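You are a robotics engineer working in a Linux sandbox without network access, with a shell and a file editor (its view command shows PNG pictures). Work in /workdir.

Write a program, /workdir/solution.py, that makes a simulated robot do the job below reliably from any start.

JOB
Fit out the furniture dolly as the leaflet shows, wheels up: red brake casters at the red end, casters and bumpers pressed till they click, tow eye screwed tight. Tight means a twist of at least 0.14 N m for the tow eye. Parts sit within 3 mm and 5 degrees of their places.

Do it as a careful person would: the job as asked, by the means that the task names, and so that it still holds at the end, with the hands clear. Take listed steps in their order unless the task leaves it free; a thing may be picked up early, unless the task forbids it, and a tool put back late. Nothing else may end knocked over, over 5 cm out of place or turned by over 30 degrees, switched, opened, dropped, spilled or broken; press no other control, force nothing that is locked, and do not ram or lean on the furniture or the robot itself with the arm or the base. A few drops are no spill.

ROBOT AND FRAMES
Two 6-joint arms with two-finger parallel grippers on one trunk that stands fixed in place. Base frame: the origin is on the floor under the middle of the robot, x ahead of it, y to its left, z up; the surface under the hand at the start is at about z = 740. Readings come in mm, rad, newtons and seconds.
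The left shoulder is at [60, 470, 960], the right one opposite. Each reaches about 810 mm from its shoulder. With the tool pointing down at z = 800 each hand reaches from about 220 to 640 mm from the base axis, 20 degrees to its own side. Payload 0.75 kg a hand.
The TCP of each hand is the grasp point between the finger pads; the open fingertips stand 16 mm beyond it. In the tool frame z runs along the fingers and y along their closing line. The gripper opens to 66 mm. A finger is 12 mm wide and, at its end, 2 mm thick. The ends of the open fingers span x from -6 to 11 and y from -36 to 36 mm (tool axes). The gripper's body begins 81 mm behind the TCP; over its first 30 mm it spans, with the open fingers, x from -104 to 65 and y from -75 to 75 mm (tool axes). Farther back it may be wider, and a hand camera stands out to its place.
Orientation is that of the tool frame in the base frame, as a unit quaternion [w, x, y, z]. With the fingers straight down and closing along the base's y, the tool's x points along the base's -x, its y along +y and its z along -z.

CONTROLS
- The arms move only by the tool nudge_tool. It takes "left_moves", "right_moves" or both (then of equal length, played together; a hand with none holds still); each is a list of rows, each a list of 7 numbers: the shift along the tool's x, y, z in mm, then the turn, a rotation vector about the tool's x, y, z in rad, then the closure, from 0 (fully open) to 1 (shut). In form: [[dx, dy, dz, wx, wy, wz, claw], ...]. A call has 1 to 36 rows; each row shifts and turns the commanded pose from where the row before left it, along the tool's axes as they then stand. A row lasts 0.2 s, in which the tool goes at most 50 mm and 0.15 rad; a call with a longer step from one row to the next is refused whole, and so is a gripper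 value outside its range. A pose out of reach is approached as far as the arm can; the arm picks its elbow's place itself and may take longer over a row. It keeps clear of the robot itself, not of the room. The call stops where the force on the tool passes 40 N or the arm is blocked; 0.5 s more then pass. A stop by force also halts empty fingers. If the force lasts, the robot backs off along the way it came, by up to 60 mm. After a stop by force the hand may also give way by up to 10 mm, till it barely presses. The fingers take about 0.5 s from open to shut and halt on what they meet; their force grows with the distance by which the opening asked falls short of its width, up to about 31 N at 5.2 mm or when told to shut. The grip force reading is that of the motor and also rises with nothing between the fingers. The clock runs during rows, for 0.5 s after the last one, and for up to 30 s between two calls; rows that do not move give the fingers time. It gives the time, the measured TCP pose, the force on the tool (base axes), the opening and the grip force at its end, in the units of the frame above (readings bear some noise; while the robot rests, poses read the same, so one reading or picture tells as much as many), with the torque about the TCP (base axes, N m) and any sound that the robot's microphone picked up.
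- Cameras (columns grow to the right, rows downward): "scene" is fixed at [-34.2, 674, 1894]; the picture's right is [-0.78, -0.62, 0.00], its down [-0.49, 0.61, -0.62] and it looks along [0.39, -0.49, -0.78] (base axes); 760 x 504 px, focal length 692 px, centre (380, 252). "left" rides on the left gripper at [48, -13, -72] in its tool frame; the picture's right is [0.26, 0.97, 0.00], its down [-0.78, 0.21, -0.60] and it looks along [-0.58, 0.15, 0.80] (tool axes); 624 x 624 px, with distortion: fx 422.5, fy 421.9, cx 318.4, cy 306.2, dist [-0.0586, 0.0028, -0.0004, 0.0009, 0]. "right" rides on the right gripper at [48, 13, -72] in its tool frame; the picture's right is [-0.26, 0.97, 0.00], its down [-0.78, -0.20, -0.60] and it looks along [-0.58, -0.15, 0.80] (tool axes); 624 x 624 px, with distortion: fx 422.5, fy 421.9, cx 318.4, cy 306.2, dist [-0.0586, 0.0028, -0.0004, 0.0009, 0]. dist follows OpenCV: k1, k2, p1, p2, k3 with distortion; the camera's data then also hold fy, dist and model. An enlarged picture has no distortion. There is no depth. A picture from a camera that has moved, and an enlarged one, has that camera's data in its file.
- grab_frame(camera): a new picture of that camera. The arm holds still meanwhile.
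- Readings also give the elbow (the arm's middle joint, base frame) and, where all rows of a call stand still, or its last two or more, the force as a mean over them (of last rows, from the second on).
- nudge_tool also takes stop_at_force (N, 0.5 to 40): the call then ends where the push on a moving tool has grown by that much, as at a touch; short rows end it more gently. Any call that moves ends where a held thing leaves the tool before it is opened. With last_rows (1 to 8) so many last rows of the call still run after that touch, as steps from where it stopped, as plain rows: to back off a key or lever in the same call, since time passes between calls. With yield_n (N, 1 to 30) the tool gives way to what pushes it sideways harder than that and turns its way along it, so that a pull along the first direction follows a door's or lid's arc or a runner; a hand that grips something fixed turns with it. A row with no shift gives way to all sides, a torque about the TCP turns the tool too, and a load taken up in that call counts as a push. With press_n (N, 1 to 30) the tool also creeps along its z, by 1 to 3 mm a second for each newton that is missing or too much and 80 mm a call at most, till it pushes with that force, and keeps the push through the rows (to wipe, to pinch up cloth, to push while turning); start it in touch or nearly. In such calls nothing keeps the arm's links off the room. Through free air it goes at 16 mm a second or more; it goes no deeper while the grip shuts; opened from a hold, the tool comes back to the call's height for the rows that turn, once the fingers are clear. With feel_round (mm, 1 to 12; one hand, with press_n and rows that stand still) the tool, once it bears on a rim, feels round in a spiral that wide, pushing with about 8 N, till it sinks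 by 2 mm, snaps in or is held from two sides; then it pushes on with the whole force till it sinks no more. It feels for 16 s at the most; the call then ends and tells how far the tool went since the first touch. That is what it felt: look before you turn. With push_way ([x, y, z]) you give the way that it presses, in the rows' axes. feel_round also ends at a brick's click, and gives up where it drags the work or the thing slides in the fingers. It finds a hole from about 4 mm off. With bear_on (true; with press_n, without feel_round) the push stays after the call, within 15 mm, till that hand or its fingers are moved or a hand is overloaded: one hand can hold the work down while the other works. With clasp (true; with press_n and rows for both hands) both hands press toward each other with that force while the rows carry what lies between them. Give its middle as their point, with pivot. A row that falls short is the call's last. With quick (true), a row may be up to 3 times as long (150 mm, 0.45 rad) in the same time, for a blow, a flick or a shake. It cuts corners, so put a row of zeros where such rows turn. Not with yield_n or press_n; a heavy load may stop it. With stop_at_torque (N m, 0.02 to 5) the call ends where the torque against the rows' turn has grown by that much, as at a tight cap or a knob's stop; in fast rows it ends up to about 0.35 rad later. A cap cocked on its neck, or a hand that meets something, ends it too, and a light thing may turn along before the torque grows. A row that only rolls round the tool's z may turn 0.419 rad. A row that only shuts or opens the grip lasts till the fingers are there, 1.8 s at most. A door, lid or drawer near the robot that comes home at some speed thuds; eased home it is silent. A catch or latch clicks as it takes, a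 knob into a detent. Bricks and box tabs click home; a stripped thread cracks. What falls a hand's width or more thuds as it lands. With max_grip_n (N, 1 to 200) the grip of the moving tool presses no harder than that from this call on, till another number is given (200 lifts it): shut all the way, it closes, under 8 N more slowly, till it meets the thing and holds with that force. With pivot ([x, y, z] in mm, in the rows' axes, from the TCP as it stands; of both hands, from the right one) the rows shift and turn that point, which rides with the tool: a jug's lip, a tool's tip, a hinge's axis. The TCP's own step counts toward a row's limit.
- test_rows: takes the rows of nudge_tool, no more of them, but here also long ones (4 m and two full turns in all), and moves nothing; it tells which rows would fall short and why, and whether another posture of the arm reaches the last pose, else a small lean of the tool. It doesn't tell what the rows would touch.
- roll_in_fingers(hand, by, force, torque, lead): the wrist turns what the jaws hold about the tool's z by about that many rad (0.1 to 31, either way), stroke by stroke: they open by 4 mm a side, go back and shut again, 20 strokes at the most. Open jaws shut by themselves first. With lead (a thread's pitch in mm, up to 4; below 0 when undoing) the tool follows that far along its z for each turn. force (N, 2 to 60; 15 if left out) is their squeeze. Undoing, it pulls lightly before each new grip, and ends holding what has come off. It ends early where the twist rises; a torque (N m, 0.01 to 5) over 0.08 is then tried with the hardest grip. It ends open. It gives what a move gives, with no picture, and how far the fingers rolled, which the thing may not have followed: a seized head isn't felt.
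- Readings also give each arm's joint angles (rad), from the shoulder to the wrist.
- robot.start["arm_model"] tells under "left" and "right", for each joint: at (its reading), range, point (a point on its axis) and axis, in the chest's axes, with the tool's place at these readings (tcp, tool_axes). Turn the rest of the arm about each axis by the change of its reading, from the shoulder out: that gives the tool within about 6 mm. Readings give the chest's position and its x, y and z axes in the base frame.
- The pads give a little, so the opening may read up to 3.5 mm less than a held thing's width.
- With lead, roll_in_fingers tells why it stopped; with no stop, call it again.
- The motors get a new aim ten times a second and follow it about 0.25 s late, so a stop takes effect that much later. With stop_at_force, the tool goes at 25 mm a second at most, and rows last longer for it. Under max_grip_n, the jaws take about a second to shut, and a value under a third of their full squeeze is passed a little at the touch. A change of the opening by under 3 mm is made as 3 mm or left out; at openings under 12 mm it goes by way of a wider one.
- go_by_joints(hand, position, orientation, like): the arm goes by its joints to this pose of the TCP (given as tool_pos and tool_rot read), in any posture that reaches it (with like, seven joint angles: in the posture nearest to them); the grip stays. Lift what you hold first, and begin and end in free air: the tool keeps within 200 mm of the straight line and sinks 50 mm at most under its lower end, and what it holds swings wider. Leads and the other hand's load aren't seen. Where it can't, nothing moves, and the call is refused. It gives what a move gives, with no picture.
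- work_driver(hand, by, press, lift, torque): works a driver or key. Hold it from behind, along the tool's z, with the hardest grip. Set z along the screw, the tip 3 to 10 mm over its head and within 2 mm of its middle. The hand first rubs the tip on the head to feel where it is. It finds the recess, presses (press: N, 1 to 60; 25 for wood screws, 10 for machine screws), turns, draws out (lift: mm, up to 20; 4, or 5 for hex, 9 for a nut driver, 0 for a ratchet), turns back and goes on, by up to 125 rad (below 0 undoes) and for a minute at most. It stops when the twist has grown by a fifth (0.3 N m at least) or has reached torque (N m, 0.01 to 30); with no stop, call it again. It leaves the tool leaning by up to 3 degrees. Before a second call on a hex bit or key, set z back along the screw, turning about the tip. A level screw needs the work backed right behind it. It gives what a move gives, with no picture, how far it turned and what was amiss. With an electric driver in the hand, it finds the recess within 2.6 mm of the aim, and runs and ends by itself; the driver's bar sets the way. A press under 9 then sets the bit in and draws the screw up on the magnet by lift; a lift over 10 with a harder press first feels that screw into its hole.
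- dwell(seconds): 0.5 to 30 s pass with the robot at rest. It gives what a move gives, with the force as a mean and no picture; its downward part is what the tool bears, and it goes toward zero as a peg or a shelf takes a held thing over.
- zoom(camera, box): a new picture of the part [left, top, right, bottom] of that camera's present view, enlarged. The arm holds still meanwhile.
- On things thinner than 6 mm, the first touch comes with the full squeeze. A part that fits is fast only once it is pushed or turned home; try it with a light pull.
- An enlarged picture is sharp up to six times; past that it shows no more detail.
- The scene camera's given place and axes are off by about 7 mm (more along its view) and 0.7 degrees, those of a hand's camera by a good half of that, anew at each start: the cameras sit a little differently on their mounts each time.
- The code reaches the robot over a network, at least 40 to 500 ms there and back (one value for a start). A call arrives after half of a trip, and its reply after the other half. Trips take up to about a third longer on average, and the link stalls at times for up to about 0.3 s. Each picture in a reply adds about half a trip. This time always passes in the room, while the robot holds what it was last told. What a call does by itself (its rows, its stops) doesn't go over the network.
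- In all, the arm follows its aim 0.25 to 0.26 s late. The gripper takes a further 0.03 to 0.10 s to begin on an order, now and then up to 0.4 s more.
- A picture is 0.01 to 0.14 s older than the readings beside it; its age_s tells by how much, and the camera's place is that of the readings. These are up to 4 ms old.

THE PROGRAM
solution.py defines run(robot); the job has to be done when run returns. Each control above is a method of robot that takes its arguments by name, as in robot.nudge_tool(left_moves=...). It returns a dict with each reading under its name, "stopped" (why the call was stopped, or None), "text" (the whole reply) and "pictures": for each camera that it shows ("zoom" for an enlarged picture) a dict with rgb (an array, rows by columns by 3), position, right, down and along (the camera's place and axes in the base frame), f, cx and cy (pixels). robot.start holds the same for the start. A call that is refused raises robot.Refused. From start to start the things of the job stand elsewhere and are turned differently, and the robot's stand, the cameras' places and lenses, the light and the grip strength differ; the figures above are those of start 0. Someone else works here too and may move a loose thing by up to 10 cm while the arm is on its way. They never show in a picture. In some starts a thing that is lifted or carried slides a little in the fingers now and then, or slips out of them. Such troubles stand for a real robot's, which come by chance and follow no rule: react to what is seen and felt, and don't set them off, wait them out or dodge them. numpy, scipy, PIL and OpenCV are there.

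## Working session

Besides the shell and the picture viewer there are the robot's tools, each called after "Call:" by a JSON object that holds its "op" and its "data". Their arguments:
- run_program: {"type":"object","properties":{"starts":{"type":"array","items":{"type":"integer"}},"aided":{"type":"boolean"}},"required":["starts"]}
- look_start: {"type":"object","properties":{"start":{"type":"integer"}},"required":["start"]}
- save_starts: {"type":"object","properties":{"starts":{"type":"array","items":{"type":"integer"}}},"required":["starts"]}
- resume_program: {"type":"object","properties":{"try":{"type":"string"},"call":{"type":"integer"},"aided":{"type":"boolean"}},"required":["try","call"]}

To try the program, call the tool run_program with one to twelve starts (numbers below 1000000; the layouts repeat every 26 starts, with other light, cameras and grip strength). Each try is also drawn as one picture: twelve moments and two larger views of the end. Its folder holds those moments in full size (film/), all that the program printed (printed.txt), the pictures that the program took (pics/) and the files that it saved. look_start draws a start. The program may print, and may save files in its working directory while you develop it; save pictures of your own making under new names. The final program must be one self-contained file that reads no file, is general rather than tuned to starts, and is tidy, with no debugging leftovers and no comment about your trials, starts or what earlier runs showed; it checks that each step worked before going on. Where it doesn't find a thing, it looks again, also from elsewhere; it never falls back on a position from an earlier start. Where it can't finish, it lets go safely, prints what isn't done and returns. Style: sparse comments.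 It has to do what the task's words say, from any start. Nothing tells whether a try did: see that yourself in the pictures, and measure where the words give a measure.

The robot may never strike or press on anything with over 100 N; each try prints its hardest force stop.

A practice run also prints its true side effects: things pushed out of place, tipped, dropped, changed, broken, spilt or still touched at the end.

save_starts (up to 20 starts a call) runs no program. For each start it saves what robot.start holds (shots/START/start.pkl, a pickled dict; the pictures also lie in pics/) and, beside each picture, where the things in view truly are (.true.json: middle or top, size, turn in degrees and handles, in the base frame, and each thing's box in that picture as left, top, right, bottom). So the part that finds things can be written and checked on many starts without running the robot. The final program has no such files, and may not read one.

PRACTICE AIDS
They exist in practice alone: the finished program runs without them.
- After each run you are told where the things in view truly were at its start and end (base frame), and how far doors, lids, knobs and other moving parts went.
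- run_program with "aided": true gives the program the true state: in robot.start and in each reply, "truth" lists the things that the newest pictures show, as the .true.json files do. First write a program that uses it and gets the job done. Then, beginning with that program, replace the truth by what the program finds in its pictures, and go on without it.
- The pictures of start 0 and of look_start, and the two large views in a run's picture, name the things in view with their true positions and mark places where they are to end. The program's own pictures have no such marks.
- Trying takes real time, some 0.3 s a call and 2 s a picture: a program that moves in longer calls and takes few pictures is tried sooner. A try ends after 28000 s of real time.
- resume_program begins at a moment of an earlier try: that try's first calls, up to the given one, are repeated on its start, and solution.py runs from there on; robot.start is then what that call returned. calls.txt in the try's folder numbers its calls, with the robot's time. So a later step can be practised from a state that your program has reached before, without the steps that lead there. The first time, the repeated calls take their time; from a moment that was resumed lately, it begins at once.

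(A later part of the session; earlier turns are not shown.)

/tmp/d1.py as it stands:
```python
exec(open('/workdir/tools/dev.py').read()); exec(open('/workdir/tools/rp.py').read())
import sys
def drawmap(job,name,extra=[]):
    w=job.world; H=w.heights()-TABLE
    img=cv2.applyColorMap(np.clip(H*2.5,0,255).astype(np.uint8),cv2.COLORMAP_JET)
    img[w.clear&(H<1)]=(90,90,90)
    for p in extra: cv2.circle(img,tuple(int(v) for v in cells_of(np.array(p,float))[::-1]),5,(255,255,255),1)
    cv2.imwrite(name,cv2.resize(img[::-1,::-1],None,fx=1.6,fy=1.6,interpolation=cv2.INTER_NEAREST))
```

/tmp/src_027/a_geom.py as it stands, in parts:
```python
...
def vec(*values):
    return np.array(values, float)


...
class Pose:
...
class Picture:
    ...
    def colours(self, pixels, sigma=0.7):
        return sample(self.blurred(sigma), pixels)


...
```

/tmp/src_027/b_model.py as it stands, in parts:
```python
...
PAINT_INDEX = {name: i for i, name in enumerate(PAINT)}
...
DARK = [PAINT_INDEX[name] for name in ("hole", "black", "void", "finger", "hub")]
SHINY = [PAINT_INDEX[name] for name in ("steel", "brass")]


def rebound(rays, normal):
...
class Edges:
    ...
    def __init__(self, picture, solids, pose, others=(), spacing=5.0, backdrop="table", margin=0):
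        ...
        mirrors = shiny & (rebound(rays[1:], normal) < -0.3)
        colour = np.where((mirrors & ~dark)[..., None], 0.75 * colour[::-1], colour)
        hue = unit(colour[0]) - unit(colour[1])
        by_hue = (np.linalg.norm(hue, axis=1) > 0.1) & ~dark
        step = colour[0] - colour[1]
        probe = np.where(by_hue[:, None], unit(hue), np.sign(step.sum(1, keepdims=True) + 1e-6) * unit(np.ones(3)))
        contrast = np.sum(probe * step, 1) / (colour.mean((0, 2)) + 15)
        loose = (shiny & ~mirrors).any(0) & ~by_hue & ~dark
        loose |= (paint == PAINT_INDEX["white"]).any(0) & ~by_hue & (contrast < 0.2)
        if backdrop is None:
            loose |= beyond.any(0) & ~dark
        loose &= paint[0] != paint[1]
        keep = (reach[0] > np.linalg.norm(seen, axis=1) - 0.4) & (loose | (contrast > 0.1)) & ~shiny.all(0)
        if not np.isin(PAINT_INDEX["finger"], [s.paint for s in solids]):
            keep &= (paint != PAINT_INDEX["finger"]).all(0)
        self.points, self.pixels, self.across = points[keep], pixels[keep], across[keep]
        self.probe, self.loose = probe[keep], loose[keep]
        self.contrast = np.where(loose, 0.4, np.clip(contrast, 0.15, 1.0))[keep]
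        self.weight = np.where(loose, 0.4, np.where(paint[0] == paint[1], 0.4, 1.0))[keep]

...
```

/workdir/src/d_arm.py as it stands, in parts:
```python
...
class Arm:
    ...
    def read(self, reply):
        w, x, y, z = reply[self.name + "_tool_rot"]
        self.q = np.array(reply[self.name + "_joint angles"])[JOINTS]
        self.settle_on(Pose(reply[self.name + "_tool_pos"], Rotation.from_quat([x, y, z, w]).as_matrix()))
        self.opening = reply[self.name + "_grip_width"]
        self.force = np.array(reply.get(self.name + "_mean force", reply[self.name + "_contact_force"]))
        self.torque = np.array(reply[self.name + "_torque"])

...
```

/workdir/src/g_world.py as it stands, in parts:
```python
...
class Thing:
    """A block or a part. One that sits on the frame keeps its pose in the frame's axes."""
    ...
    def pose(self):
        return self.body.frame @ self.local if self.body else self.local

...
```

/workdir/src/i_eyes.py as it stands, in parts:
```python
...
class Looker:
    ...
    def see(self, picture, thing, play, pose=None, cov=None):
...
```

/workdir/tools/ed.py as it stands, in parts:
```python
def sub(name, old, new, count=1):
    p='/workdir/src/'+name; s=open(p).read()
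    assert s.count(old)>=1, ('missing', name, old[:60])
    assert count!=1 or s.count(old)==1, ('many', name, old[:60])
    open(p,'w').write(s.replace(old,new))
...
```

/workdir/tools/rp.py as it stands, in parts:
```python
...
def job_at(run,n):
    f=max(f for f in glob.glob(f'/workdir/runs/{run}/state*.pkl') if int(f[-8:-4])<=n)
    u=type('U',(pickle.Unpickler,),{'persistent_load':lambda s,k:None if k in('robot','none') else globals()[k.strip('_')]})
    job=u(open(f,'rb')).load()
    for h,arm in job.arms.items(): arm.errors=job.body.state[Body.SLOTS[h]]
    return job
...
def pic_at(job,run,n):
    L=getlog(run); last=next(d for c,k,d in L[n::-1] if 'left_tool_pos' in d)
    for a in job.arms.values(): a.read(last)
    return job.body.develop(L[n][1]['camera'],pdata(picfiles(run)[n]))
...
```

```bash
cd /workdir && cat src/f_search.py; cat /tmp/d3.py
```

```text
# ---------------------------------------------------------------- finding things in a picture

def resting(kind, down):
    """The pose in which a thing rests on a level with this direction of its own pointing down."""
    R = swing(unit(down), -EZ) if unit(down)[2] < 0.999 else turn(EX * math.pi)
    corners = np.concatenate([solid.corners for solid in SHAPES[kind]]) @ R.T
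    return Pose(-EZ * corners[:, 2].min(), R)


class Looks:
    """How a kind of thing is sought: the colour and size of its telling patch, and the ways it may rest."""

    def __init__(self, kind, paint, patch, size, period, step, downs, propped=()):
        self.paint, self.patch, self.size = PAINT_INDEX[paint], vec(*patch), size
        self.stances, self.propped = ([resting(kind, down) for down in ways] for ways in (downs, propped))
        self.period, self.step = period * DEG, step * DEG
        self.corners = np.concatenate([solid.corners for solid in SHAPES[kind]])

    def yaws(self, stance):
        period = self.period if abs(stance.R[2, 2]) > 0.99 else 2 * math.pi
        return np.arange(0, period - 1e-6, self.step)

    def leans(self, pose):
        return bool(self.propped) and all(pose.R[2] @ stance.R[2] < math.cos(12 * DEG) for stance in self.stances)


CASTERS = ("brake caster", "plain caster")
CASTER_DOWNS = [-EZ, (0, 1, 0.045), (0, -1, 0.045)]
CASTER_LEANS = [turn(EZ * way * DEG) @ vec(math.sin(tilt * DEG), 0, -math.cos(tilt * DEG))
                for tilt, ways in ((33, (-90, -35, 0, 35, 90)), (62, (-100, -60, -20, 20, 60, 100))) for way in ways]
LOOKS = {"frame": Looks("frame", "wood", (0, 0, RAIL_TOP), 260, 360, 6, [-EZ]),
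         "bushing block": Looks("bushing block", "block", (0, 0, BLOCK_TOP), 110, 360, 10, [-EZ]),
         "caster block": Looks("caster block", "block", (0, 0, BLOCK_TOP), 110, 180, 10, [-EZ]),
         "tray": Looks("tray", "tray", (0, 0, 28), 100, 180, 15, [-EZ]),
         "brake caster": Looks("brake caster", "red", AXLE, 36, 360, 20, CASTER_DOWNS, CASTER_LEANS),
         "plain caster": Looks("plain caster", "steel", (9, 0, 30), 40, 360, 15, CASTER_DOWNS, CASTER_LEANS),
         "bumper": Looks("bumper", "black", (0, 0, 13), 40, 180, 15, [-EZ, EZ, EX, EY]),
         "bushing": Looks("bushing", "white", (0, 0, 5), 22, 20, 20, [-EZ, (1, 0, -0.2), EZ]),
         "eye": Looks("eye", "steel", (0, 0, 15), 30, 180, 15, [(0, 1, 0.17)])}
TONE_SPREAD = np.array([{"table": (0.2, 0.03, 0.03), "red": (0.25, 0.17, 0.05), "yellow": (0.15, 0.07, 0.13),
                         "hole": (0.45, 0.1, 0.12), "bore": (0.55, 0.04, 0.04), "void": (0.5, 0.07, 0.05),
                         "steel": (0.6, 0.08, 0.07), "brass": (0.3, 0.1, 0.1), "hub": (0.3, 0.04, 0.035),
                         "grey": (0.17, 0.022, 0.022), "tray": (0.3, 0.025, 0.025)}.get(name, (0.19, 0.04, 0.04)) for name in PAINT])


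def look_alikes(kind, pose):
    """A pose, and the other in which the thing has much the same outline."""
    if kind in CASTERS and tilt_of(pose.R) > 60 * DEG:
        return [pose, pose @ Pose().turned(turn(unit(AXLE - 10 * EZ) * math.pi), AXLE)]
    flips = {"bushing block": [Pose(R=turn(EZ * math.pi))], "bumper": [Pose(EZ * 25.8, turn(EY * math.pi))]}
    return [pose] + [pose @ flip for flip in flips.get(kind, ())]


def tones(rgb):
    light = rgb.mean(-1, keepdims=True) + 10
    return np.concatenate([np.log(light / 150), -np.diff(rgb, axis=-1) / light], -1)


def pixel_grid(low, high, step):
    return np.stack(np.meshgrid(np.arange(low[0], high[0], step), np.arange(low[1], high[1], step)), -1)


def gleam(picture, pose, play):
    """Shift the eye by up to `play` mm to where the picture shows its lights and darks best; gives the match and the pose."""
    def detail(image):
        return np.clip(cv2.GaussianBlur(image, (0, 0), 0.7) - cv2.GaussianBlur(image, (0, 0), 3), -0.25, 0.25).astype(np.float32)

    centre = pose @ LOOKS["eye"].patch
    scale = picture.f[0] / max(norm(centre - picture.pose.p), 60)
    outline, step = picture.project(pose @ LOOKS["eye"].corners), max(scale, 0.8)
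    low, high, reach = outline.min(0) - 3 * step, outline.max(0) + 4 * step, math.ceil(play * scale / step)
    wide = pixel_grid(low - reach * step, high + reach * step, step)
    rays = unit(picture.rays(wide[reach:-reach, reach:-reach])) @ picture.pose.R.T
    depth, _, normal = cast([(SHAPES["eye"], pose)], picture.pose.p, rays.reshape(-1, 3))
    body = np.isfinite(depth).reshape(rays.shape[:2])
    model = body * np.interp(rebound(rays, normal.reshape(rays.shape)), (-0.2, 0.8), (-0.4, 0.4))
    seen = detail(np.log(picture.colours(wide, 0.7 if step < 2 else 1.2)[..., 2] + 30)) * picture.shows(wide)
    near = ndimage.binary_dilation(body, iterations=2).astype(np.float32)
    match = cv2.matchTemplate(seen, detail(model) * near, cv2.TM_CCORR)
    match /= np.sqrt(np.abs(cv2.matchTemplate(seen * seen + 4e-4, near, cv2.TM_CCORR)) * np.sum(detail(model) ** 2 * near) + 1e-6)
    shift = (np.array(np.unravel_index(match.argmax(), match.shape)[::-1]) - reach) * step
    return match.max(), pose.moved(picture.on_level(picture.project(centre) + shift, centre[2]) - centre)


def find_eye(picture, guesses, play, others, cov=None):
    match, pose = max((gleam(picture, guess, play) for guess in guesses), key=lambda find: find[0])
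    fit = refine(picture, SHAPES["eye"], pose, spread((1.2, 1.2, 1), 2, 5) if cov is None else cov, others, reaches=(5, 4, 3, 2.5))
    return Fit(fit.pose, fit.information, match + fit.score / 3, fit.count / max(fit.score, 0.1))


class Evidence:
    """A picture set against the things already known; what they leave unexplained speaks for a new one."""
    STEP = 2

    def __init__(self, picture, known, even=True):
        self.picture, self.known = picture, known
        self.pixels = pixel_grid((0, 0), picture.size, self.STEP)
        rays = unit(picture.rays(self.pixels)) @ picture.pose.R.T
        depth, paint, normal = (a.reshape(rays.shape[:2] + a.shape[1:]) for a in cast(known, picture.pose.p, rays.reshape(-1, 3)))
        self.usable = picture.shows(self.pixels, 1) & (rays[..., 2] < -0.1)
        self.bare = np.isinf(depth) & self.usable
        self.depth = ndimage.maximum_filter(depth, 3)
        rgb, ground = picture.colours(self.pixels), picture.on_level(self.pixels, TABLE)
        plain = self.bare & (np.ptp(rgb, axis=2) < 0.15 * rgb.mean(2)) & (rgb.mean(2) > 70)
        plain &= (np.abs(ground[..., 0] - 480) < 170) & (np.abs(ground[..., 1]) < 400)
        self.light = np.median(rgb[plain], 0) / 140 if plain.sum() > 500 else np.ones(3)
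        self.tones = tones(rgb / self.light)
        if even:
            table = self.bare & (np.abs(self.tones[..., 1:]).max(2) < 0.07) & (np.abs(self.tones[..., 0] + 0.15) < 0.45)
            weight, level = (ndimage.gaussian_filter(a.astype(np.float32), 18) for a in (table, table * self.tones[..., 0]))
            self.tones[..., 0] -= level / (weight + 0.05)
        self.unexplained = np.minimum(self.misfit(paint, normal), 5.5)
        for shift in ((2, 0), (-2, 0), (0, 2), (0, -2)):
            near = self.misfit(np.roll(paint, shift, (0, 1)), np.roll(normal, shift, (0, 1)))
            self.unexplained = np.minimum(self.unexplained, near + 1)

    def misfit(self, paint, normal, at=np.s_[:]):
        width = TONE_SPREAD[paint]
        miss = (self.tones[at] - tones(np.minimum(shaded(paint, normal), 250 / self.light))) / width
        miss[..., 0] *= np.where((miss[..., 0] > 0) & (paint == PAINT_INDEX["table"]), 1.7, 1)
        return np.sum(miss * miss, -1) / 2 + np.where(paint == PAINT_INDEX["steel"], 2.0, 0.5 * (paint != PAINT_INDEX["table"]))

    def gain(self, paint, normal, at=np.s_[:]):
        return np.clip((self.unexplained[at] - np.minimum(self.misfit(paint, normal, at), 6.2)) / 3, -1, 1) * self.usable[at]

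    def explain(self, kind, pose):
        self.usable &= ~outline_mask(self.picture, [(SHAPES[kind], pose)], 1)[::self.STEP, ::self.STEP]

    def seeds(self, looks, inside, count):
        points = self.picture.on_level(self.pixels, TABLE + 25)
        allowed = inside(points) & self.usable
        if not allowed.any():
            return []
        scale = self.picture.f[0] / np.median(np.linalg.norm(points[allowed] - self.picture.pose.p, axis=1))
        size = max(3, int(looks.size * scale / self.STEP))
        gain = np.maximum(self.gain(looks.paint, EZ), 0)
        if looks.paint in SHINY:           # steel takes any tone: all that stands out from the bare table may be it
            gain = np.clip(self.unexplained / 4 - 0.25, 0, 1) * self.usable * (0.35 + 0.65 * ndimage.binary_erosion(self.bare, iterations=3))
        patch = ndimage.gaussian_filter(gain, size / 3.5) * allowed
        familiar, usable = (ndimage.uniform_filter(a.astype(np.float32), size + int(110 * scale / self.STEP))
                            for a in ((self.unexplained < 4) & self.usable, self.usable))
        patch *= np.clip(familiar / (usable + 0.01) * 3 - 0.5, 0, 1) if looks.size < 200 else 1
        peaks = np.flatnonzero((patch == ndimage.maximum_filter(patch, size)) & (patch > 0.12))
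        return self.pixels.reshape(-1, 2)[peaks[np.argsort(-patch.flat[peaks])][:count]]

    def match(self, kind, pose, play):
        """Shift a thing by up to `play` mm to where its colours explain the most; gives the merit and the pose."""
        picture, looks = self.picture, LOOKS[kind]
        outline = picture.project(pose @ looks.corners)
        low, high = outline.min(0), outline.max(0)
        step = max(math.sqrt(np.prod(high - low)) / (36 if kind == "frame" else 20), 1)
        pixels = pixel_grid(low - 2 * step, high + 2.5 * step, step)
        depth, paint, normal = cast([(SHAPES[kind], pose)], picture.pose.p, unit(picture.rays(pixels.reshape(-1, 2))) @ picture.pose.R.T)
        body = np.isfinite(depth).reshape(pixels.shape[:2])
        rim = (ndimage.binary_dilation(body, iterations=2) & ~body).ravel()
        body, pixels = body.ravel(), pixels.reshape(-1, 2)
        anchor = pose @ looks.patch
        scale = picture.f[0] / norm(anchor - picture.pose.p)
        if body.sum() < 20:
            return -1.0, pose

        def cells(chosen, shifts):
            at = np.rint((pixels[chosen] + shifts[:, None]) / self.STEP).astype(int)
            return np.clip(at[..., 1], 0, self.bare.shape[0] - 1), np.clip(at[..., 0], 0, self.bare.shape[1] - 1)

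        shift = np.zeros(2)
        for reach in (play * scale, play * scale / 3.5):
            shifts = shift + pixel_grid((-3, -3), (4, 4), 1).reshape(-1, 2) * reach / 3
            at = cells(body, shifts)
            merit = (self.gain(paint[body], normal[body], at) * (self.depth[at] > depth[body] - 8)).sum(1)
            merit -= np.maximum(self.gain(looks.paint, EZ, cells(rim, shifts)), 0).sum(1)
            shift = shifts[merit.argmax()]
        area = (step / scale) ** 2
        return merit.max() * area, pose.moved(picture.on_level(picture.project(anchor) + shift, anchor[2]) - anchor)

    def trace(self, kind, pose, play):
        """The same by a thing's edges, for a grey one whose place is known."""
        picture, anchor = self.picture, pose @ LOOKS[kind].patch
        sight = anchor - picture.pose.p
        for score, R in slide(picture, SHAPES[kind], pose, play * picture.f[0] / norm(sight), self.known, points=70):
            return score, pose.moved(picture.on_level(picture.project(picture.pose.p + R @ sight), anchor[2]) - anchor)
        return -1.0, pose

    def best_of(self, kind, guesses, play):
        if kind == "eye":
            fits = [find_eye(self.picture, guesses, play, self.known)]
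        else:
            place = self.trace if kind == "plain caster" and play < 10 else self.match
            ranked, fits = sorted((place(kind, guess, play) for guess in guesses), key=lambda match: -match[0]), []
            for k, (merit, pose) in enumerate(ranked):
                alike = sum(np.allclose(pose.R[2], other.R[2], atol=0.1) for _, other in ranked[:k])
                if merit > max(0.75 * ranked[0][0], 0) and alike < 2 + (k < 3):
                    leans = LOOKS[kind].leans(pose)
                    for _ in range(1 + leans):
                        cov = about(spread((8, 8, 3), 12), -pose.R @ LOOKS[kind].patch) if leans else spread((8, 8, 1.5), 1, 10)
                        fit = refine(self.picture, SHAPES[kind], pose, cov, self.known)
                        pose = fit.pose
                    fits.append(fit)
        for fit in fits:
            fit.merit = self.match(kind, fit.pose, 1.5)[0]
            fit.rank = math.sqrt(max(fit.merit, 0)) * fit.score ** 2
        return max(fits, key=lambda fit: fit.rank, default=Fit(guesses[0]))

    def search(self, kind, inside, count, holes=(), level=lambda point: TABLE, propped=False):
        picture, looks = self.picture, LOOKS[kind]
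        fits = [self.best_of(kind, [Pose(hole, turn(EZ * yaw)) for yaw in looks.yaws(Pose())], 5)
                for hole in holes if picture.shows(picture.project(hole), 12)]
        for seed in self.seeds(looks, inside, count):
            for support in {TABLE, float(level(picture.on_level(seed, TABLE + RAIL_TOP + 12)))}:
                guesses = []
                for stance in looks.propped if propped else looks.stances[kind in CASTERS and support > TABLE:]:
                    spot = picture.on_level(seed, support + (stance @ looks.patch)[2])
                    guesses += [Pose(spot, turn(EZ * yaw) @ stance.R) @ Pose(-looks.patch) for yaw in looks.yaws(stance)]
                fit = self.best_of(kind, guesses, 0.25 * looks.size + 15)
                fits += [fit] * bool(abs(level(fit.pose.p) - support) < 20)
        return [fit for fit in fits if fit.rank > 0 and inside(fit.pose.p)]
exec(open('/tmp/d1.py').read())
run='028_start20'; job=job_at(run,101); w=job.world
P=vec(678,233,768); crops=[]
for n in picfiles(run):
    if n>100 and n<469: continue
    pic=pic_at(job,run,n)
    if pic.has_in_view(P,0):
        px=pic.project(P[None])[0]; fit=job.see(pic,Thing('bushing',Pose(P)),14)
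        print(n,pic.camera,px.round(),round(norm(P-pic.pose.p)),'%.2f/%d'%(fit.score,fit.count),fit.pose.p.round())
        img=np.clip(pic.rgb,0,255).astype(np.uint8); img=cv2.copyMakeBorder(img,90,90,90,90,0); x,y=px.astype(int)+90
        c=img[y-90:y+90,x-90:x+90,::-1].copy(); cv2.putText(c,str(n),(2,14),0,.5,(0,255,0)); crops.append(c)
while len(crops)%7: crops.append(0*crops[0])
cv2.imwrite('/tmp/a.png',np.vstack([np.hstack(crops[k:k+7]) for k in range(0,len(crops),7)]))
```

```bash
cd /workdir && python3 /tmp/d3.py && cat src/i_eyes.py
```

```text
7 left [108. 505.] 445 0.67/34 [686. 233. 770.]
9 left [396. 389.] 363 0.47/25 [686. 232. 769.]
15 left [579. 191.] 397 0.53/29 [685. 231. 769.]
19 left [415. 350.] 465 0.45/16 [682. 233. 769.]
21 left [154. 420.] 488 0.55/19 [683. 230. 770.]
49 left [402. 297.] 278 0.50/30 [684. 231. 769.]
51 left [323. 239.] 256 0.45/29 [685. 232. 769.]
58 right [444. 543.] 552 0.96/33 [683. 231. 769.]
60 right [495. 414.] 481 0.89/31 [684. 230. 770.]
64 right [553. 546.] 642 0.87/26 [682. 231. 770.]
71 left [314. 538.] 499 0.31/10 [683. 230. 770.]
73 left [360. 454.] 374 0.45/20 [684. 231. 769.]
85 left [167. 519.] 487 0.35/12 [684. 231. 771.]
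87 left [179. 428.] 359 0.29/14 [684. 231. 770.]
89 left [205. 287.] 262 0.59/40 [685. 233. 769.]
91 left [131. 501.] 536 0.20/6 [684. 233. 770.]
93 left [ 67. 457.] 414 0.32/13 [685. 238. 769.]
481 left [208. 294.] 262 0.57/38 [685. 233. 769.]
483 left [399. 512.] 501 0.20/6 [684. 231. 769.]
485 left [419. 449.] 366 0.47/22 [684. 231. 770.]
489 left [132. 503.] 537 0.33/11 [683. 232. 770.]
491 left [ 64. 459.] 413 0.22/10 [686. 240. 769.]
528 left [209. 291.] 261 0.39/27 [685. 233. 770.]
530 left [396. 514.] 503 0.30/9 [683. 231. 770.]
532 left [420. 445.] 367 0.39/18 [684. 231. 770.]
536 left [132. 505.] 536 0.37/12 [682. 233. 770.]


# ---------------------------------------------------------------- moving about and looking

WAIT = {hand: Pose((290, 440 * side, 960), downward(0)) for hand, side in SIDE.items()}
PARK = {hand: Pose((236, 618 * side, 1000), downward(40 * DEG * side)) for hand, side in SIDE.items()}
# Places of the left hand, with its yaw and tilt, from which the table is first looked over; the right one's mirror them.
SURVEY = [(420, 320, 1040, 0, -30), (540, 320, 1000, -90, -30), (460, 320, 1040, -120, -30), (500, 130, 900, -130, 0),
          (500, 80, 1000, -30, 15), (380, 120, 930, -20, 0), (400, 60, 960, 0, 15), (370, 0, 900, 50, 12), (340, 200, 1040, 90, -30)]
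GOOD_SCORE = {"bushing": 0.52, "plain caster": 0.52, "brake caster": 0.52, "caster block": 0.5, "tray": 0.5}


def good(kind, fit):
    return fit.score > GOOD_SCORE.get(kind, 0.6) and fit.count > 20


def weight_of(fit):
    return fit.count * fit.score ** 2


class Looker:
    def __init__(self, robot):
        self.body = Body(robot)
        self.arms, self.world = self.body.arms, World(self.body)
        self.loads = {}                    # for a hand that holds a part: the part and the grip
        self.last_seen = None              # where a part has just gone missing
        self.calibrated = dict.fromkeys(("scene", *HANDS), 0)

    def carried(self, hand):
        return self.loads[hand][0] if hand in self.loads else None

    def way_to(self, arm, goal):
        """Poses that lead up, across and down to a goal, clear of the table's things and the other hand."""
        points = np.concatenate(hand_points(OPENING))
        if arm.name in self.loads:
            thing, grip = self.loads[arm.name]
            points = np.concatenate([points, grip.tool.inv() @ part_points(thing.kind)])
        start, other = arm.tool, self.arms[OTHER[arm.name]].tool.p
        level = max(start.p[2], goal.p[2])
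        ends = [Pose((*pose.p[:2], level), pose.R) for pose in (start, goal)]
        beside = [pose.moved(EY * SIDE[arm.name] * 100 * (norm(pose.p - other) < 300)) for pose in ends]
        if norm(goal.p - start.p) < 30 and norm(rotvec(start.R.T @ goal.R)) < 0.2:
            return [goal]
        heights = widened(self.world.heights(self.carried(arm.name)), 21)
        path = [arm.tool_at(q) for q in arm.line(*map(arm.solve, beside))] + ends + beside
        cloud = np.concatenate([pose @ points for pose in path])
        rise = np.clip((heights[cells_of(cloud)] + 20 - cloud[:, 2]).max(), 0, 140)
        way = [start]
        for pose in [pose.moved(EZ * rise) for pose in (ends[0], *beside, ends[1])]:
            way += [pose] * bool(norm(gap(pose, way[-1]) * (1, 1, 1, 100, 100, 100)) > 6)
        return way[1:] + [goal]

    def travel(self, arm, goal, opening=None):
        if opening is not None:
            arm.claw = 1 - opening / OPENING
        self.body.follow({arm: self.way_to(arm, goal)})

    def send(self, places, hands=HANDS):
        routes = {self.arms[hand]: self.way_to(self.arms[hand], places[hand]) for hand in hands
                  if norm(self.arms[hand].tool.p - places[hand].p) > 40}
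        if routes:
            self.body.follow(routes)

    def make_room_for(self, arm):
        other = self.arms[OTHER[arm.name]]
        if other.tool.p[1] * SIDE[other.name] < 400:
            self.send(WAIT, [other.name])

    def overlook(self, arm, point, distance=200, like=None):
        like, mount = arm.tool.R if like is None else like, arm.mount()
        sight = mount.p + distance * mount.R @ unit(vec(0, -0.16, 1))
        attitudes = [downward(yaw * DEG, tilt * DEG) for yaw in range(0, 360, 15) for tilt in (-30, -15, 0, 15, 30)]
        views = [Grip(Pose(-R @ sight, R), OPENING, norm(rotvec(R.T @ like)) / 2 + max((R @ unit(sight - mount.p))[2] + 0.85, 0) * 5)
                 for R in attitudes]
        cost = Relief(self.world.heights() + 18).cost(arm, [Pose(point)], views, lift=0)[0]
        if not np.isfinite(cost.min()):
            if distance > 400:
                raise Trouble("a place is out of sight")
            return self.overlook(arm, point, distance + 60, like)
        self.make_room_for(arm)
        self.travel(arm, Pose(point) @ views[cost.argmin()].tool, OPENING)
        return self.body.photo(arm.name)

    def nearer_arm(self, point):
        return min(self.arms.values(), key=lambda arm: norm(point - arm.shoulder))

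    def surroundings(self, picture, without=None):
        held = {thing: (SHAPES[thing.kind], (picture.tool if hand == picture.camera else self.arms[hand].tool) @ grip.tool.inv())
                for hand, (thing, grip) in self.loads.items()}
        things = [(thing, held.get(thing) or (SHAPES[thing.kind], thing.pose)) for thing in self.world.things if thing is not without]
        return [shape for _, shape in things if picture.camera == "scene" or norm(shape[1].p - picture.pose.p) < 450]

    def see_frame(self, picture, shift=4.0, tilt=1.0):
        """Learn from the frame in a picture; tells whether it is seen."""
        body, others = self.body, self.surroundings(picture)
        frame, doubt = body.frame, np.sqrt(np.diag(body.cov)[Body.SLOTS["frame"]])
        cov = about(spread(shift, tilt), frame.p - picture.pose.p) + spread((doubt[0], doubt[1], 0), 0, doubt[2] / DEG)
        distance = (picture.pose.p[2] - TABLE - RAIL_TOP) * 1.2
        radius = np.clip(picture.f[0] * (1.5 * (shift + doubt[0]) / distance + tilt * DEG), 20, 110)
        spins = (0, -1, 1) if tilt > 2 or doubt[2] > 1.5 * DEG else (0,)
        guesses = [frame.turned(turn(EZ * spin * max(doubt[2], 3 * DEG))) for spin in spins]
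        fit = locate(picture, SHAPES["frame"], guesses, cov, radius, others, tries=1 + len(spins))
        fit = refine(picture, SHAPES["frame"], fit.pose, cov, others, prior=frame, reaches=(4, 3, 2.5))
        if fit.score < 0.42 or fit.count < 45:
            return False
        noise = about(spread(0.5, 0.15), frame.p - picture.pose.p) if picture.camera != "scene" else spread(0.5, 0.15)
        for _ in range(2):
            state, cov, surprise = body.learn(picture, fit, lambda state: flat(*state[Body.SLOTS["frame"]]), noise)
            if surprise < 30:
                break
            body.doubt_frame(6, 2)
        body.accept(state, cov)
        body.aim(picture)
        return True

    def check_frame(self, picture, doubt=1.0):
        """The same from close by, where the hand's place beside the frame is what counts."""
        self.body.doubt_arm(self.arms[picture.camera], doubt)
        self.body.doubt_frame(doubt / 2, doubt / 5)
        return self.see_frame(picture) or self.see_frame(picture, 12, 2.5)

    def see(self, picture, thing, play, pose=None, cov=None):
        pose, others = pose or thing.pose, self.world.scene()[:1] + self.surroundings(picture, thing)
        spins = range(-20, 21, 5) if thing.kind == "eye" else (0,) if play < 10 or thing.kind == "bushing" else (0, -12, 12)
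        if thing.kind in CASTERS and tilt_of(pose.R) > 20 * DEG:
            spins = (0, -5, 5) if play < 10 else range(-15, 16, 5)
        guesses = [pose.turned(turn(EZ * spin * DEG), pose @ LOOKS[thing.kind].patch) for spin in spins]
        if thing.kind == "eye":
            return find_eye(picture, guesses, play, others, cov)
        radius = np.clip(picture.f[0] * play / norm(pose.p - picture.pose.p), 12, 70)
        if cov is None and LOOKS[thing.kind].leans(pose):
            foot = min(pose @ LOOKS[thing.kind].corners, key=lambda corner: corner[2])
            guesses = [guess.moved(EZ * (TABLE - foot[2]) * (foot[2] < TABLE + 12)) for guess in guesses]
            cov = about(spread((play / 2, play / 2, 2), 6, 7), pose.p - foot)
        elif cov is None:
            cov = spread((play / 2, play / 2, 2), 0.5 if thing.kind in FIXTURES else 2.5, 7)
        return locate(picture, SHAPES[thing.kind], guesses, cov, radius, others, tries=max(len(guesses) - 2, 2))

    def see_block(self, picture, block):
        fit = self.see(picture, block, 14)
        if not good(block.kind, fit):
            evidence = Evidence(picture, self.world.scene(block))
            for found in evidence.search(block.kind, lambda points: np.linalg.norm(points - block.pose.p, axis=-1) < 160, 2):
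                fit = found if quality(block.kind, found) > 0.7 and found.score > fit.score + 0.1 else fit
            if fit.pose.R[:, 0] @ block.pose.R[:, 0] < 0:
                fit.pose = fit.pose.turned(turn(EZ * math.pi))
        return fit

    def review(self, picture):
        for thing in self.world.loose(*FIXTURES) + self.world.loose(*PARTS):
            in_view = picture.has_in_view(thing.middle, 35) and norm(thing.middle - picture.pose.p) < 340
            if in_view and thing not in map(self.carried, HANDS):
                fit = self.see_block(picture, thing) if thing.kind in FIXTURES[:2] else self.see(picture, thing, 14)
                if good(thing.kind, fit):
                    self.world.settle(thing, fit.pose)

    def confirm(self, picture, thing):
        """Make sure of where a part lies. One that is not there, nor close by, counts as missing from now on."""
        world = self.world
        best = max((self.see(picture, thing, 18, pose) for pose in look_alikes(thing.kind, thing.pose)), key=weight_of)
        # A part on its side looks much alike in several poses, so all of them are tried.
        if not good(thing.kind, best) or tilt_of(thing.pose.R) > 30 * DEG and best.score < 0.85:
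            world.things.remove(thing)
            for find in world.finds(picture, [thing.kind]) + world.finds(picture, [thing.kind], True):
                close = norm(find.fit.pose.p - thing.pose.p) < (60 if good(thing.kind, best) else 200)
                if close and find.quality > 0.5 and find.fit.score > best.score + 0.03:
                    twins = [self.see(picture, thing, 9, pose) for pose in look_alikes(thing.kind, find.fit.pose)[1:]]
                    best = max([find.fit] + twins, key=weight_of)
            if not good(thing.kind, best) and not (best.score > 0.43 and norm(best.pose.p - thing.pose.p) < 9):
                world.refuted.append((thing.kind, thing.pose.p))
                self.last_seen = thing.middle
                raise Trouble(f"the {thing.kind} is not where it was")
            world.things.append(thing)
        world.settle(thing, best.pose)

    def belief(self, find, views):
        """How sure a find is once the sharpest pictures of its place are asked, and the pose that they bear out best."""
        views = sorted((view for view in views if view is find.evidence.picture or view.has_in_view(find.middle, 15)),
                       key=lambda view: norm(find.middle - view.pose.p) / view.f[0])[:6]
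        for view in views:
            if view not in find.checks:
                find.checks[view] = [self.see(view, Thing(find.kind, pose), 9) for pose in look_alikes(find.kind, find.fit.pose)]
        fits = max(zip(*map(find.checks.get, views)), key=lambda fits: sum(map(weight_of, fits)))
        agreeing = [fit for fit in fits if norm(Thing(find.kind, fit.pose).middle - find.middle) < 9 + 5 * (find.kind in FIXTURES)]
        scores = [min(fit.score / FULL_SCORE.get(find.kind, 1), 1) * (1 if fit in agreeing else 0.6) for fit in fits]
        support = np.mean((sorted(scores, reverse=True) + [0.6] * 3)[:4])
        return 0.35 * min(find.quality, 1) + 0.65 * support, max(agreeing, key=weight_of, default=find.fit).pose

    def take_in(self, pool, views, bar):
        """Accept finds, the surest first; what one explains no longer counts for another."""
        world = self.world
        while True:
            pool[:] = [find for find in pool if find.quality > 0.3 and world.has_room_for(find)]
            belief, pose, find = max(((*self.belief(find, views), find) for find in pool), key=lambda it: it[0], default=(0, 0, 0))
            if belief < bar:
                return
            pool.remove(find)
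            world.things.append(Thing(find.kind, pose))
            world.settle(world.things[-1], pose)
            for evidence in {other.evidence for other in pool}:
                evidence.explain(find.kind, pose)
            for other in pool:
                if norm(other.middle - find.middle) < 150:
                    other.fit.merit, other.checks = min(other.fit.merit, other.evidence.match(other.kind, other.fit.pose, 1.5)[0]), {}

    def gather(self, pictures, views, pool, *stages):
        for kinds, propped, picture in itertools.product(stages, (False, True), pictures):
            pool += self.world.finds(picture, kinds, propped)
            self.take_in(pool, views, 0.74)

    def scene_views(self):
        self.send(PARK)
        pictures = [self.body.photo("scene")]
        for ys in ((-480, -140), (-170, 170), (140, 480)):
            pixels = pictures[0].project(np.array(list(itertools.product((250, 730), ys, (TABLE, TABLE + 60)))))
            low, high = np.maximum(pixels.min(0), 0), np.minimum(pixels.max(0), pictures[0].size)
            if (high - low).min() > 30:
                pictures.append(self.body.photo("scene", (*low, *high)))
        return pictures

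    def sweep(self, unsure=()):
        """Pictures of the whole table by all cameras; a hand whose camera's mount is unsure calibrates it on the way."""
        pictures, unsure = self.scene_views(), set(unsure)
        for (hand, side), (x, y, z, yaw, tilt) in itertools.product(SIDE.items(), SURVEY):
            self.make_room_for(self.arms[hand])
            self.travel(self.arms[hand], Pose((x, y * side, max(z, 990 * (hand in self.loads))), downward(yaw * side * DEG, tilt * DEG)))
            if hand in unsure and self.body.calibrate_mount(self.body.photo(hand)).score > 0.4:
                unsure.remove(hand)
            pictures.append(self.body.photo(hand))
        return pictures

    def find_frame(self, pictures):
        body = self.body
        fits = [fit for picture in pictures for fit in Evidence(picture, []).search("frame", self.world.inside, 2)]
        groups = [[other for other in fits if norm(gap(other.pose, fit.pose) * (1, 1, 1, 230, 230, 230)) < 70] for fit in fits]
        group = max(groups, key=lambda group: sum(fit.rank for fit in group), default=[])
        if all(quality("frame", fit) < 0.55 for fit in group):
            raise Lost("the frame is nowhere to be seen")
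        mean = np.average([gap(fit.pose, group[0].pose) for fit in group], 0, [fit.rank ** 2 for fit in group])
        body.reset_frame(stepped(group[0].pose, mean), 25, 2)
        body.doubt_scene()
        shown = {picture: picture.has_in_view(body.frame @ part_points("frame")).mean() for picture in pictures}
        for picture in sorted(pictures, key=lambda picture: (picture.camera == "scene", -shown[picture])):
            if shown[picture] > 0.15:
                body.aim(picture)
                doubt = (10, 0.8) if picture.camera == "scene" else (10, 4) if self.calibrated[picture.camera] < 2 else (6, 2.5)
                self.calibrated[picture.camera] += self.see_frame(picture, *doubt)
        for picture in pictures:
            body.aim(picture)

    def find_anew(self):
        pictures = self.sweep()
        self.find_frame(pictures)
        for picture in pictures:
            self.review(picture)

    def look_over(self, points):
        for point in points:
            with contextlib.suppress(Trouble):
                yield self.overlook(self.nearer_arm(point), point, 270)

    def search(self, kinds, views, pool):
        world = self.world

        def rounds():
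            yield from ([picture] for picture in self.look_over([self.last_seen] * (self.last_seen is not None)))
            if not any(view.camera == "scene" for view in views):
                yield self.scene_views()[1:]
            hints = []
            for find in sorted(pool, key=lambda find: -self.belief(find, views)[0]):
                hints += [find.middle] * all(norm(find.middle - hint) > 60 for hint in hints)
            side = np.mean([-1 if kind in CASTERS else 1 for kind in world.missing(kinds)])
            grid = [vec(x, y, TABLE) for y in (-300, -150, 0, 150, 300, 440, -440) for x in (360, 510, 660)]
            for picture in self.look_over(hints[:4] + sorted(grid, key=lambda point: abs(point[1] - 280 * side))):
                yield [picture]

        for pictures in rounds() if world.missing(kinds) else ():
            for picture in pictures:
                self.review(picture)
            views += pictures
            self.gather(pictures, views, pool, *([kind for kind in stage if kind in kinds] for stage in (PLAIN, FAINT)))
            if not world.missing(kinds):
                break
        else:
            self.take_in(pool, views, 0.62)
        self.last_seen = None

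    def survey(self):
        body, world = self.body, self.world
        unsure = [hand for hand in HANDS if body.calibrate_mount(body.develop(hand, body.first_pictures[hand])).score < 0.4]
        pictures = self.sweep(unsure)
        self.find_frame(pictures)
        world.first_yaw = body.frame.yaw
        views, pool = [picture for picture in pictures[1:] if self.calibrated[picture.camera]], []
        self.gather(views, views, pool, FIXTURES[:1], FIXTURES[1:], PLAIN)
        world.map_table(views, 130)
        self.gather(views, views, pool, FAINT)
        world.leeway = np.inf
        self.search(PARTS, views, pool)
        world.map_table(views, 70)

    def check_load(self, arm, picture):
        """Fit the held part in the fingers; tells whether it has slid much."""
        thing, grip = self.loads[arm.name]
        if arm.opening < grip.width - 4.5:
            raise Trouble(f"the {thing.kind} has slipped")
        if grip.width == FACES:
            return False                   # held by its faces, the eye shows too little of itself
        shape, others = SHAPES[thing.kind], self.world.scene()[:1] + self.surroundings(picture, thing)
        expected, pinch, axes = picture.tool @ grip.tool.inv(), picture.tool @ PINCH, picture.tool.R
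        backdrop = "table" if unit(pinch - picture.pose.p)[2] < -0.6 else None
        free = 20 if grip.swivels else 4 if thing.kind == "eye" else 1.2
        best, merit, sure = Fit(expected), 0.0, 0.64 if thing.kind in CASTERS else 0.72
        for shift, pitch, pitches in ((1.5, 3, (0,)), (3, 5, (0, -7, 7)), (6, 12, range(-35, 36, 7))):
            cov = about(spread((shift, 0.6, shift), (free, pitch, free), axes=axes), expected.p - pinch)
            guesses = [expected.turned(turn(axes[:, 1] * angle * DEG), pinch) for angle in pitches]
            if thing.kind == "eye":
                fit = find_eye(picture, guesses, 1.5 * shift, others, cov)
            else:
                fit = locate(picture, shape, guesses, cov, 8 * shift, others, backdrop, tries=1 + len(pitches) // 3)
            # Between the pads a part can slide and swing, but not move across them; a great change needs good grounds.
            across = (fit.pose @ (expected.inv() @ pinch) - pinch) @ axes[:, 1]
            grounds = fit.score - min(0.013 * norm(gap(fit.pose, expected) * (1, 1, 1, 45, 45, 45)), 0.15)
            if abs(across) < 2.2 and grounds > merit + 0.02:
                best, merit = fit, grounds
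            if best.score > sure:
                break
        if merit < sure - 0.35:
            return False
        self.loads[arm.name] = thing, grip.slid(best.pose.inv() @ picture.tool)
        change = gap(best.pose, expected)
        return norm(change[:3]) > 7 or norm(np.cross(change[3:], expected.R[:, 2])) > 10 * DEG
```

View /tmp/a.png

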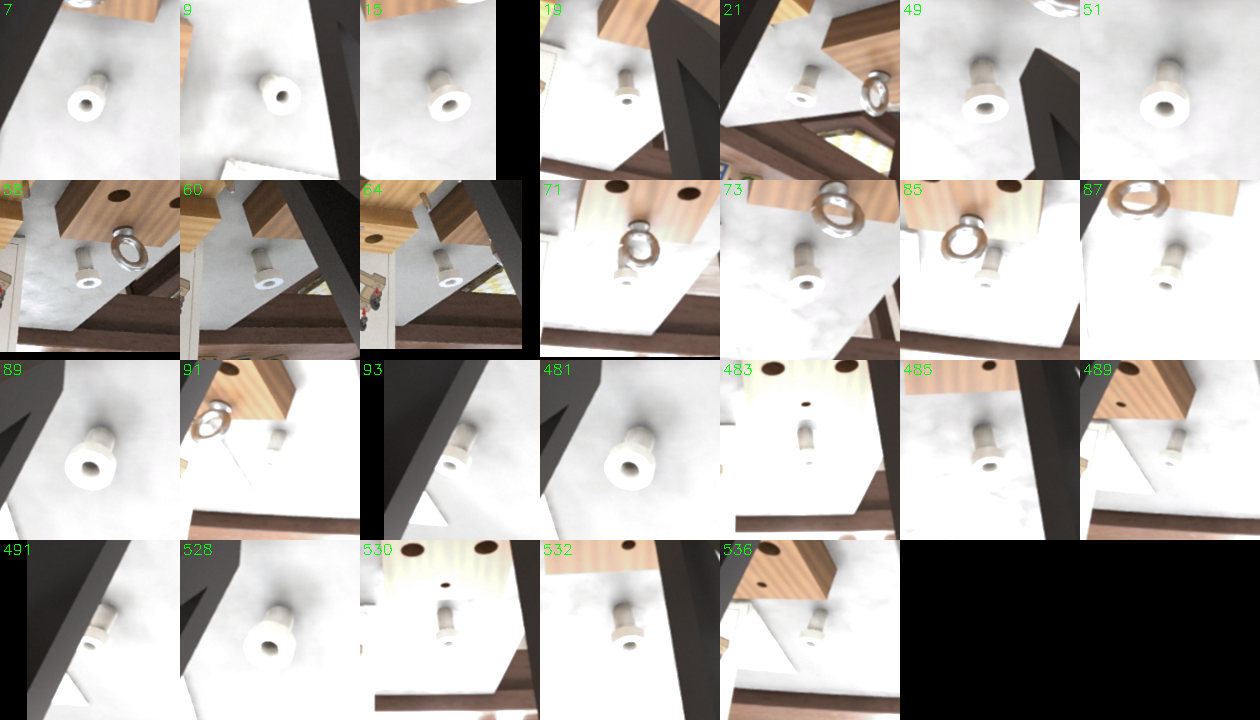

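```bash
cd /workdir && cat > /tmp/e2.py <<'E'
exec(open('/workdir/tools/ed.py').read())
sub('b_model.py','''SHINY = [PAINT_INDEX[name] for name in ("steel", "brass")]
''','''SHINY = [PAINT_INDEX[name] for name in ("steel", "brass")]
GLARE = 195                                # a table that is brighter than this looks as white as a bushing
''')
sub('b_model.py','''        loose |= (paint == PAINT_INDEX["white"]).any(0) & ~by_hue & (contrast < 0.2)
''','''        white, pale = (paint == PAINT_INDEX["white"]).any(0), np.isin(paint, (PAINT_INDEX["white"], PAINT_INDEX["table"])).all(0)
        around = picture.colours(np.array([pixels + 5 * across, pixels - 5 * across])[beyond & white]).min(-1)
        washed = white & pale & bool(len(around) > 4 and np.median(around) > GLARE)
        loose |= white & ~by_hue & (contrast < 0.2) | washed
''')
sub('b_model.py','''self.contrast = np.where(loose, 0.4, np.clip(contrast, 0.15, 1.0))[keep]''','''self.contrast = np.where(washed, 0.15, np.where(loose, 0.4, np.clip(contrast, 0.15, 1.0)))[keep]''')
E
python3 /tmp/e2.py && python3 /tmp/d3.py; sed -n 60,155p src/a_geom.py
```

```text
7 left [108. 505.] 445 0.62/24 [686. 233. 770.]
9 left [396. 389.] 363 0.60/25 [686. 232. 769.]
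15 left [579. 191.] 397 0.66/29 [685. 231. 769.]
19 left [415. 350.] 465 0.60/17 [683. 232. 769.]
21 left [154. 420.] 488 0.74/21 [683. 230. 770.]
49 left [402. 297.] 278 0.63/29 [684. 231. 769.]
51 left [323. 239.] 256 0.61/31 [685. 232. 769.]
58 right [444. 543.] 552 0.97/28 [683. 231. 769.]
60 right [495. 414.] 481 0.89/31 [684. 230. 770.]
64 right [553. 546.] 642 0.87/26 [682. 231. 770.]
71 left [314. 538.] 499 0.41/11 [682. 230. 770.]
73 left [360. 454.] 374 0.72/26 [684. 231. 769.]
85 left [167. 519.] 487 0.52/15 [684. 230. 771.]
87 left [179. 428.] 359 0.46/18 [684. 231. 770.]
89 left [205. 287.] 262 0.64/33 [685. 233. 769.]
91 left [131. 501.] 536 0.24/6 [675. 244. 759.]
93 left [ 67. 457.] 414 0.36/15 [684. 236. 770.]
481 left [208. 294.] 262 0.61/32 [685. 233. 769.]
483 left [399. 512.] 501 0.26/6 [680. 231. 768.]
485 left [419. 449.] 366 0.62/24 [684. 231. 770.]
489 left [132. 503.] 537 0.53/15 [683. 232. 770.]
491 left [ 64. 459.] 413 0.29/11 [686. 240. 769.]
528 left [209. 291.] 261 0.60/33 [685. 233. 769.]
530 left [396. 514.] 503 0.36/9 [683. 231. 770.]
532 left [420. 445.] 367 0.50/19 [684. 231. 770.]
536 left [132. 505.] 536 0.65/18 [683. 234. 770.]
def tilt_of(R):
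    return np.arccos(np.clip(R[..., 2, 2], -1, 1))


class Pose:
    def __init__(self, p=(0, 0, 0), R=None):
        self.p = np.array(p, float)
        self.R = np.eye(3) if R is None else np.array(R, float)

    def __matmul__(self, other):
        if isinstance(other, Pose):
            return Pose(self.p + self.R @ other.p, self.R @ other.R)
        return np.asarray(other, float) @ self.R.T + self.p

    def inv(self):
        return Pose(-self.R.T @ self.p, self.R.T)

    def moved(self, shift):
        return Pose(self.p + shift, self.R)

    def turned(self, R, about=None):
        about = self.p if about is None else about
        return Pose(about + R @ (self.p - about), R @ self.R)

    def toward(self, other, share):
        step = turn(rotvec(other.R @ self.R.T) * share)
        return Pose(self.p + share * (other.p - self.p), step @ self.R)

    @property
    def yaw(self):
        return heading(self.R[:, 0])


def flat(x, y, yaw=0.0, z=TABLE):
    return Pose((x, y, z), turn(EZ * yaw))


class Picture:
    def __init__(self, data):
        self.rgb = np.asarray(data["rgb"])[..., :3].astype(np.float32)
        u, _, v = np.linalg.svd(np.array([data["right"], data["down"], data["along"]], float).T)
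        self.given = Pose(data["position"], u @ v)
        self.pose = self.given
        self.f = vec(data["f"], data.get("fy", data["f"]))
        self.centre = vec(data["cx"], data["cy"]) - 0.5
        self.dist = np.array(data.get("dist", np.zeros(5)), float)
        self.size = vec(self.rgb.shape[1], self.rgb.shape[0])
        self.hidden = np.zeros(self.rgb.shape[:2], bool)

    def pixels(self, points):
        depth = np.maximum(points[..., 2], 1.0)
        x, y = np.clip(points[..., 0] / depth, -2, 2), np.clip(points[..., 1] / depth, -2, 2)
        r = np.minimum(x * x + y * y, 2.5)
        k1, k2, p1, p2, k3 = self.dist
        gain = 1 + r * (k1 + r * (k2 + r * k3))
        xy = np.stack([x * gain + 2 * p1 * x * y + p2 * (r + 2 * x * x),
                       y * gain + 2 * p2 * x * y + p1 * (r + 2 * y * y)], -1)
        return xy * self.f + self.centre

    def project(self, points):
        return self.pixels(self.pose.inv() @ points)

    def rays(self, pixels):
        want = np.asarray(pixels, float)
        ray = np.concatenate([(want - self.centre) / self.f, np.ones(want.shape[:-1] + (1,))], -1)
        for _ in range(4 if self.dist.any() else 0):
            ray[..., :2] += (want - self.pixels(ray)) / self.f
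        return ray

    def on_level(self, pixels, z):
        ray = self.rays(pixels) @ self.pose.R.T
        return self.pose.p + ray * ((z - self.pose.p[2]) / np.minimum(ray[..., 2:], -1e-3))

    def shows(self, pixels, margin=3):
        inside = np.all((pixels >= margin) & (pixels <= self.size - 1 - margin), -1)
        at = np.clip(np.rint(pixels), 0, self.size - 1).astype(int)
        return inside & ~self.hidden[at[..., 1], at[..., 0]]

    def has_in_view(self, points, margin=3):
        return self.shows(self.project(points), margin) & ((self.pose.inv() @ points)[..., 2] > 50)

    @functools.lru_cache(12)
    def blurred(self, sigma):
        return cv2.GaussianBlur(self.rgb, (0, 0), sigma)

    def colours(self, pixels, sigma=0.7):
        return sample(self.blurred(sigma), pixels)


def sample(image, pixels):
    at = np.asarray(pixels, np.float32)
    count = at.size // 2
    grid = np.zeros((-(-max(count, 1) // 512) * 512, 2), np.float32)
    grid[:count] = at.reshape(-1, 2)
    out = cv2.remap(image, grid.reshape(-1, 512, 2), None, cv2.INTER_LINEAR, borderMode=cv2.BORDER_REPLICATE)
    return out.reshape((-1,) + image.shape[2:])[:count].reshape(at.shape[:-1] + image.shape[2:])
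```

```bash
cd /workdir && cat > /tmp/e3.py <<'E'
exec(open('/workdir/tools/ed.py').read())
sub('b_model.py','np.where(washed, 0.15,','np.where(washed, 0.11,')
sub('b_model.py','self.weight = np.where(loose, 0.4, np.where(paint[0] == paint[1], 0.4, 1.0))[keep]','self.weight = np.where(loose & ~washed | (paint[0] == paint[1]), 0.4, 1.0)[keep]')
E
python3 /tmp/e3.py; cat > /tmp/d5.py <<'E'
exec(open('/tmp/d1.py').read())
run='028_start20'; job=job_at(run,101); w=job.world
P=vec(684,231,768)
for n in (7,9,15,19,21,49,51,73,87,89,481,485,528):
    pic=pic_at(job,run,n); fit=job.see(pic,Thing('bushing',Pose(P)),14)
    print(n,'%.2f/%d'%(fit.score,fit.count),fit.pose.p.round(),' false:',['%.2f'%job.see(pic,Thing('bushing',Pose(P+d)),9).score for d in (vec(0,-60,0),vec(-20,-100,0),vec(50,-50,0),vec(50,30,0),vec(40,-120,0),vec(80,-180,0))])
E
python3 /tmp/d5.py
```

```text
7 0.77/50 [687. 233. 769.]  false: ['0.27', '0.00', '0.12', '0.09', '0.00', '0.00']
9 0.67/40 [686. 232. 768.]  false: ['0.26', '0.34', '0.22', '0.00', '0.40', '0.10']
15 0.69/48 [686. 231. 768.]  false: ['0.23', '0.33', '0.18', '0.14', '0.28', '0.18']
19 0.66/27 [687. 233. 768.]  false: ['0.31', '0.48', '0.21', '0.21', '0.32', '0.31']
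21 0.77/37 [686. 232. 769.]  false: ['0.29', '0.00', '0.00', '0.66', '0.00', '0.00']
49 0.71/53 [686. 232. 768.]  false: ['0.20', '0.27', '0.24', '0.16', '0.29', '0.02']
51 0.71/59 [685. 232. 768.]  false: ['0.19', '0.38', '0.14', '0.13', '0.00', '0.00']
73 0.76/46 [686. 231. 768.]  false: ['0.30', '0.35', '0.23', '0.28', '0.55', '0.35']
87 0.40/25 [686. 231. 768.]  false: ['0.19', '0.00', '0.17', '0.06', '0.00', '0.00']
89 0.75/64 [686. 233. 768.]  false: ['0.00', '0.00', '0.12', '0.04', '0.00', '0.00']
481 0.74/62 [686. 233. 769.]  false: ['0.00', '0.00', '0.09', '0.00', '0.00', '0.00']
485 0.60/37 [686. 232. 768.]  false: ['0.27', '0.38', '0.19', '0.37', '0.54', '0.27']
528 0.71/61 [685. 233. 769.]  false: ['0.00', '0.00', '0.12', '0.07', '0.00', '0.00']
```

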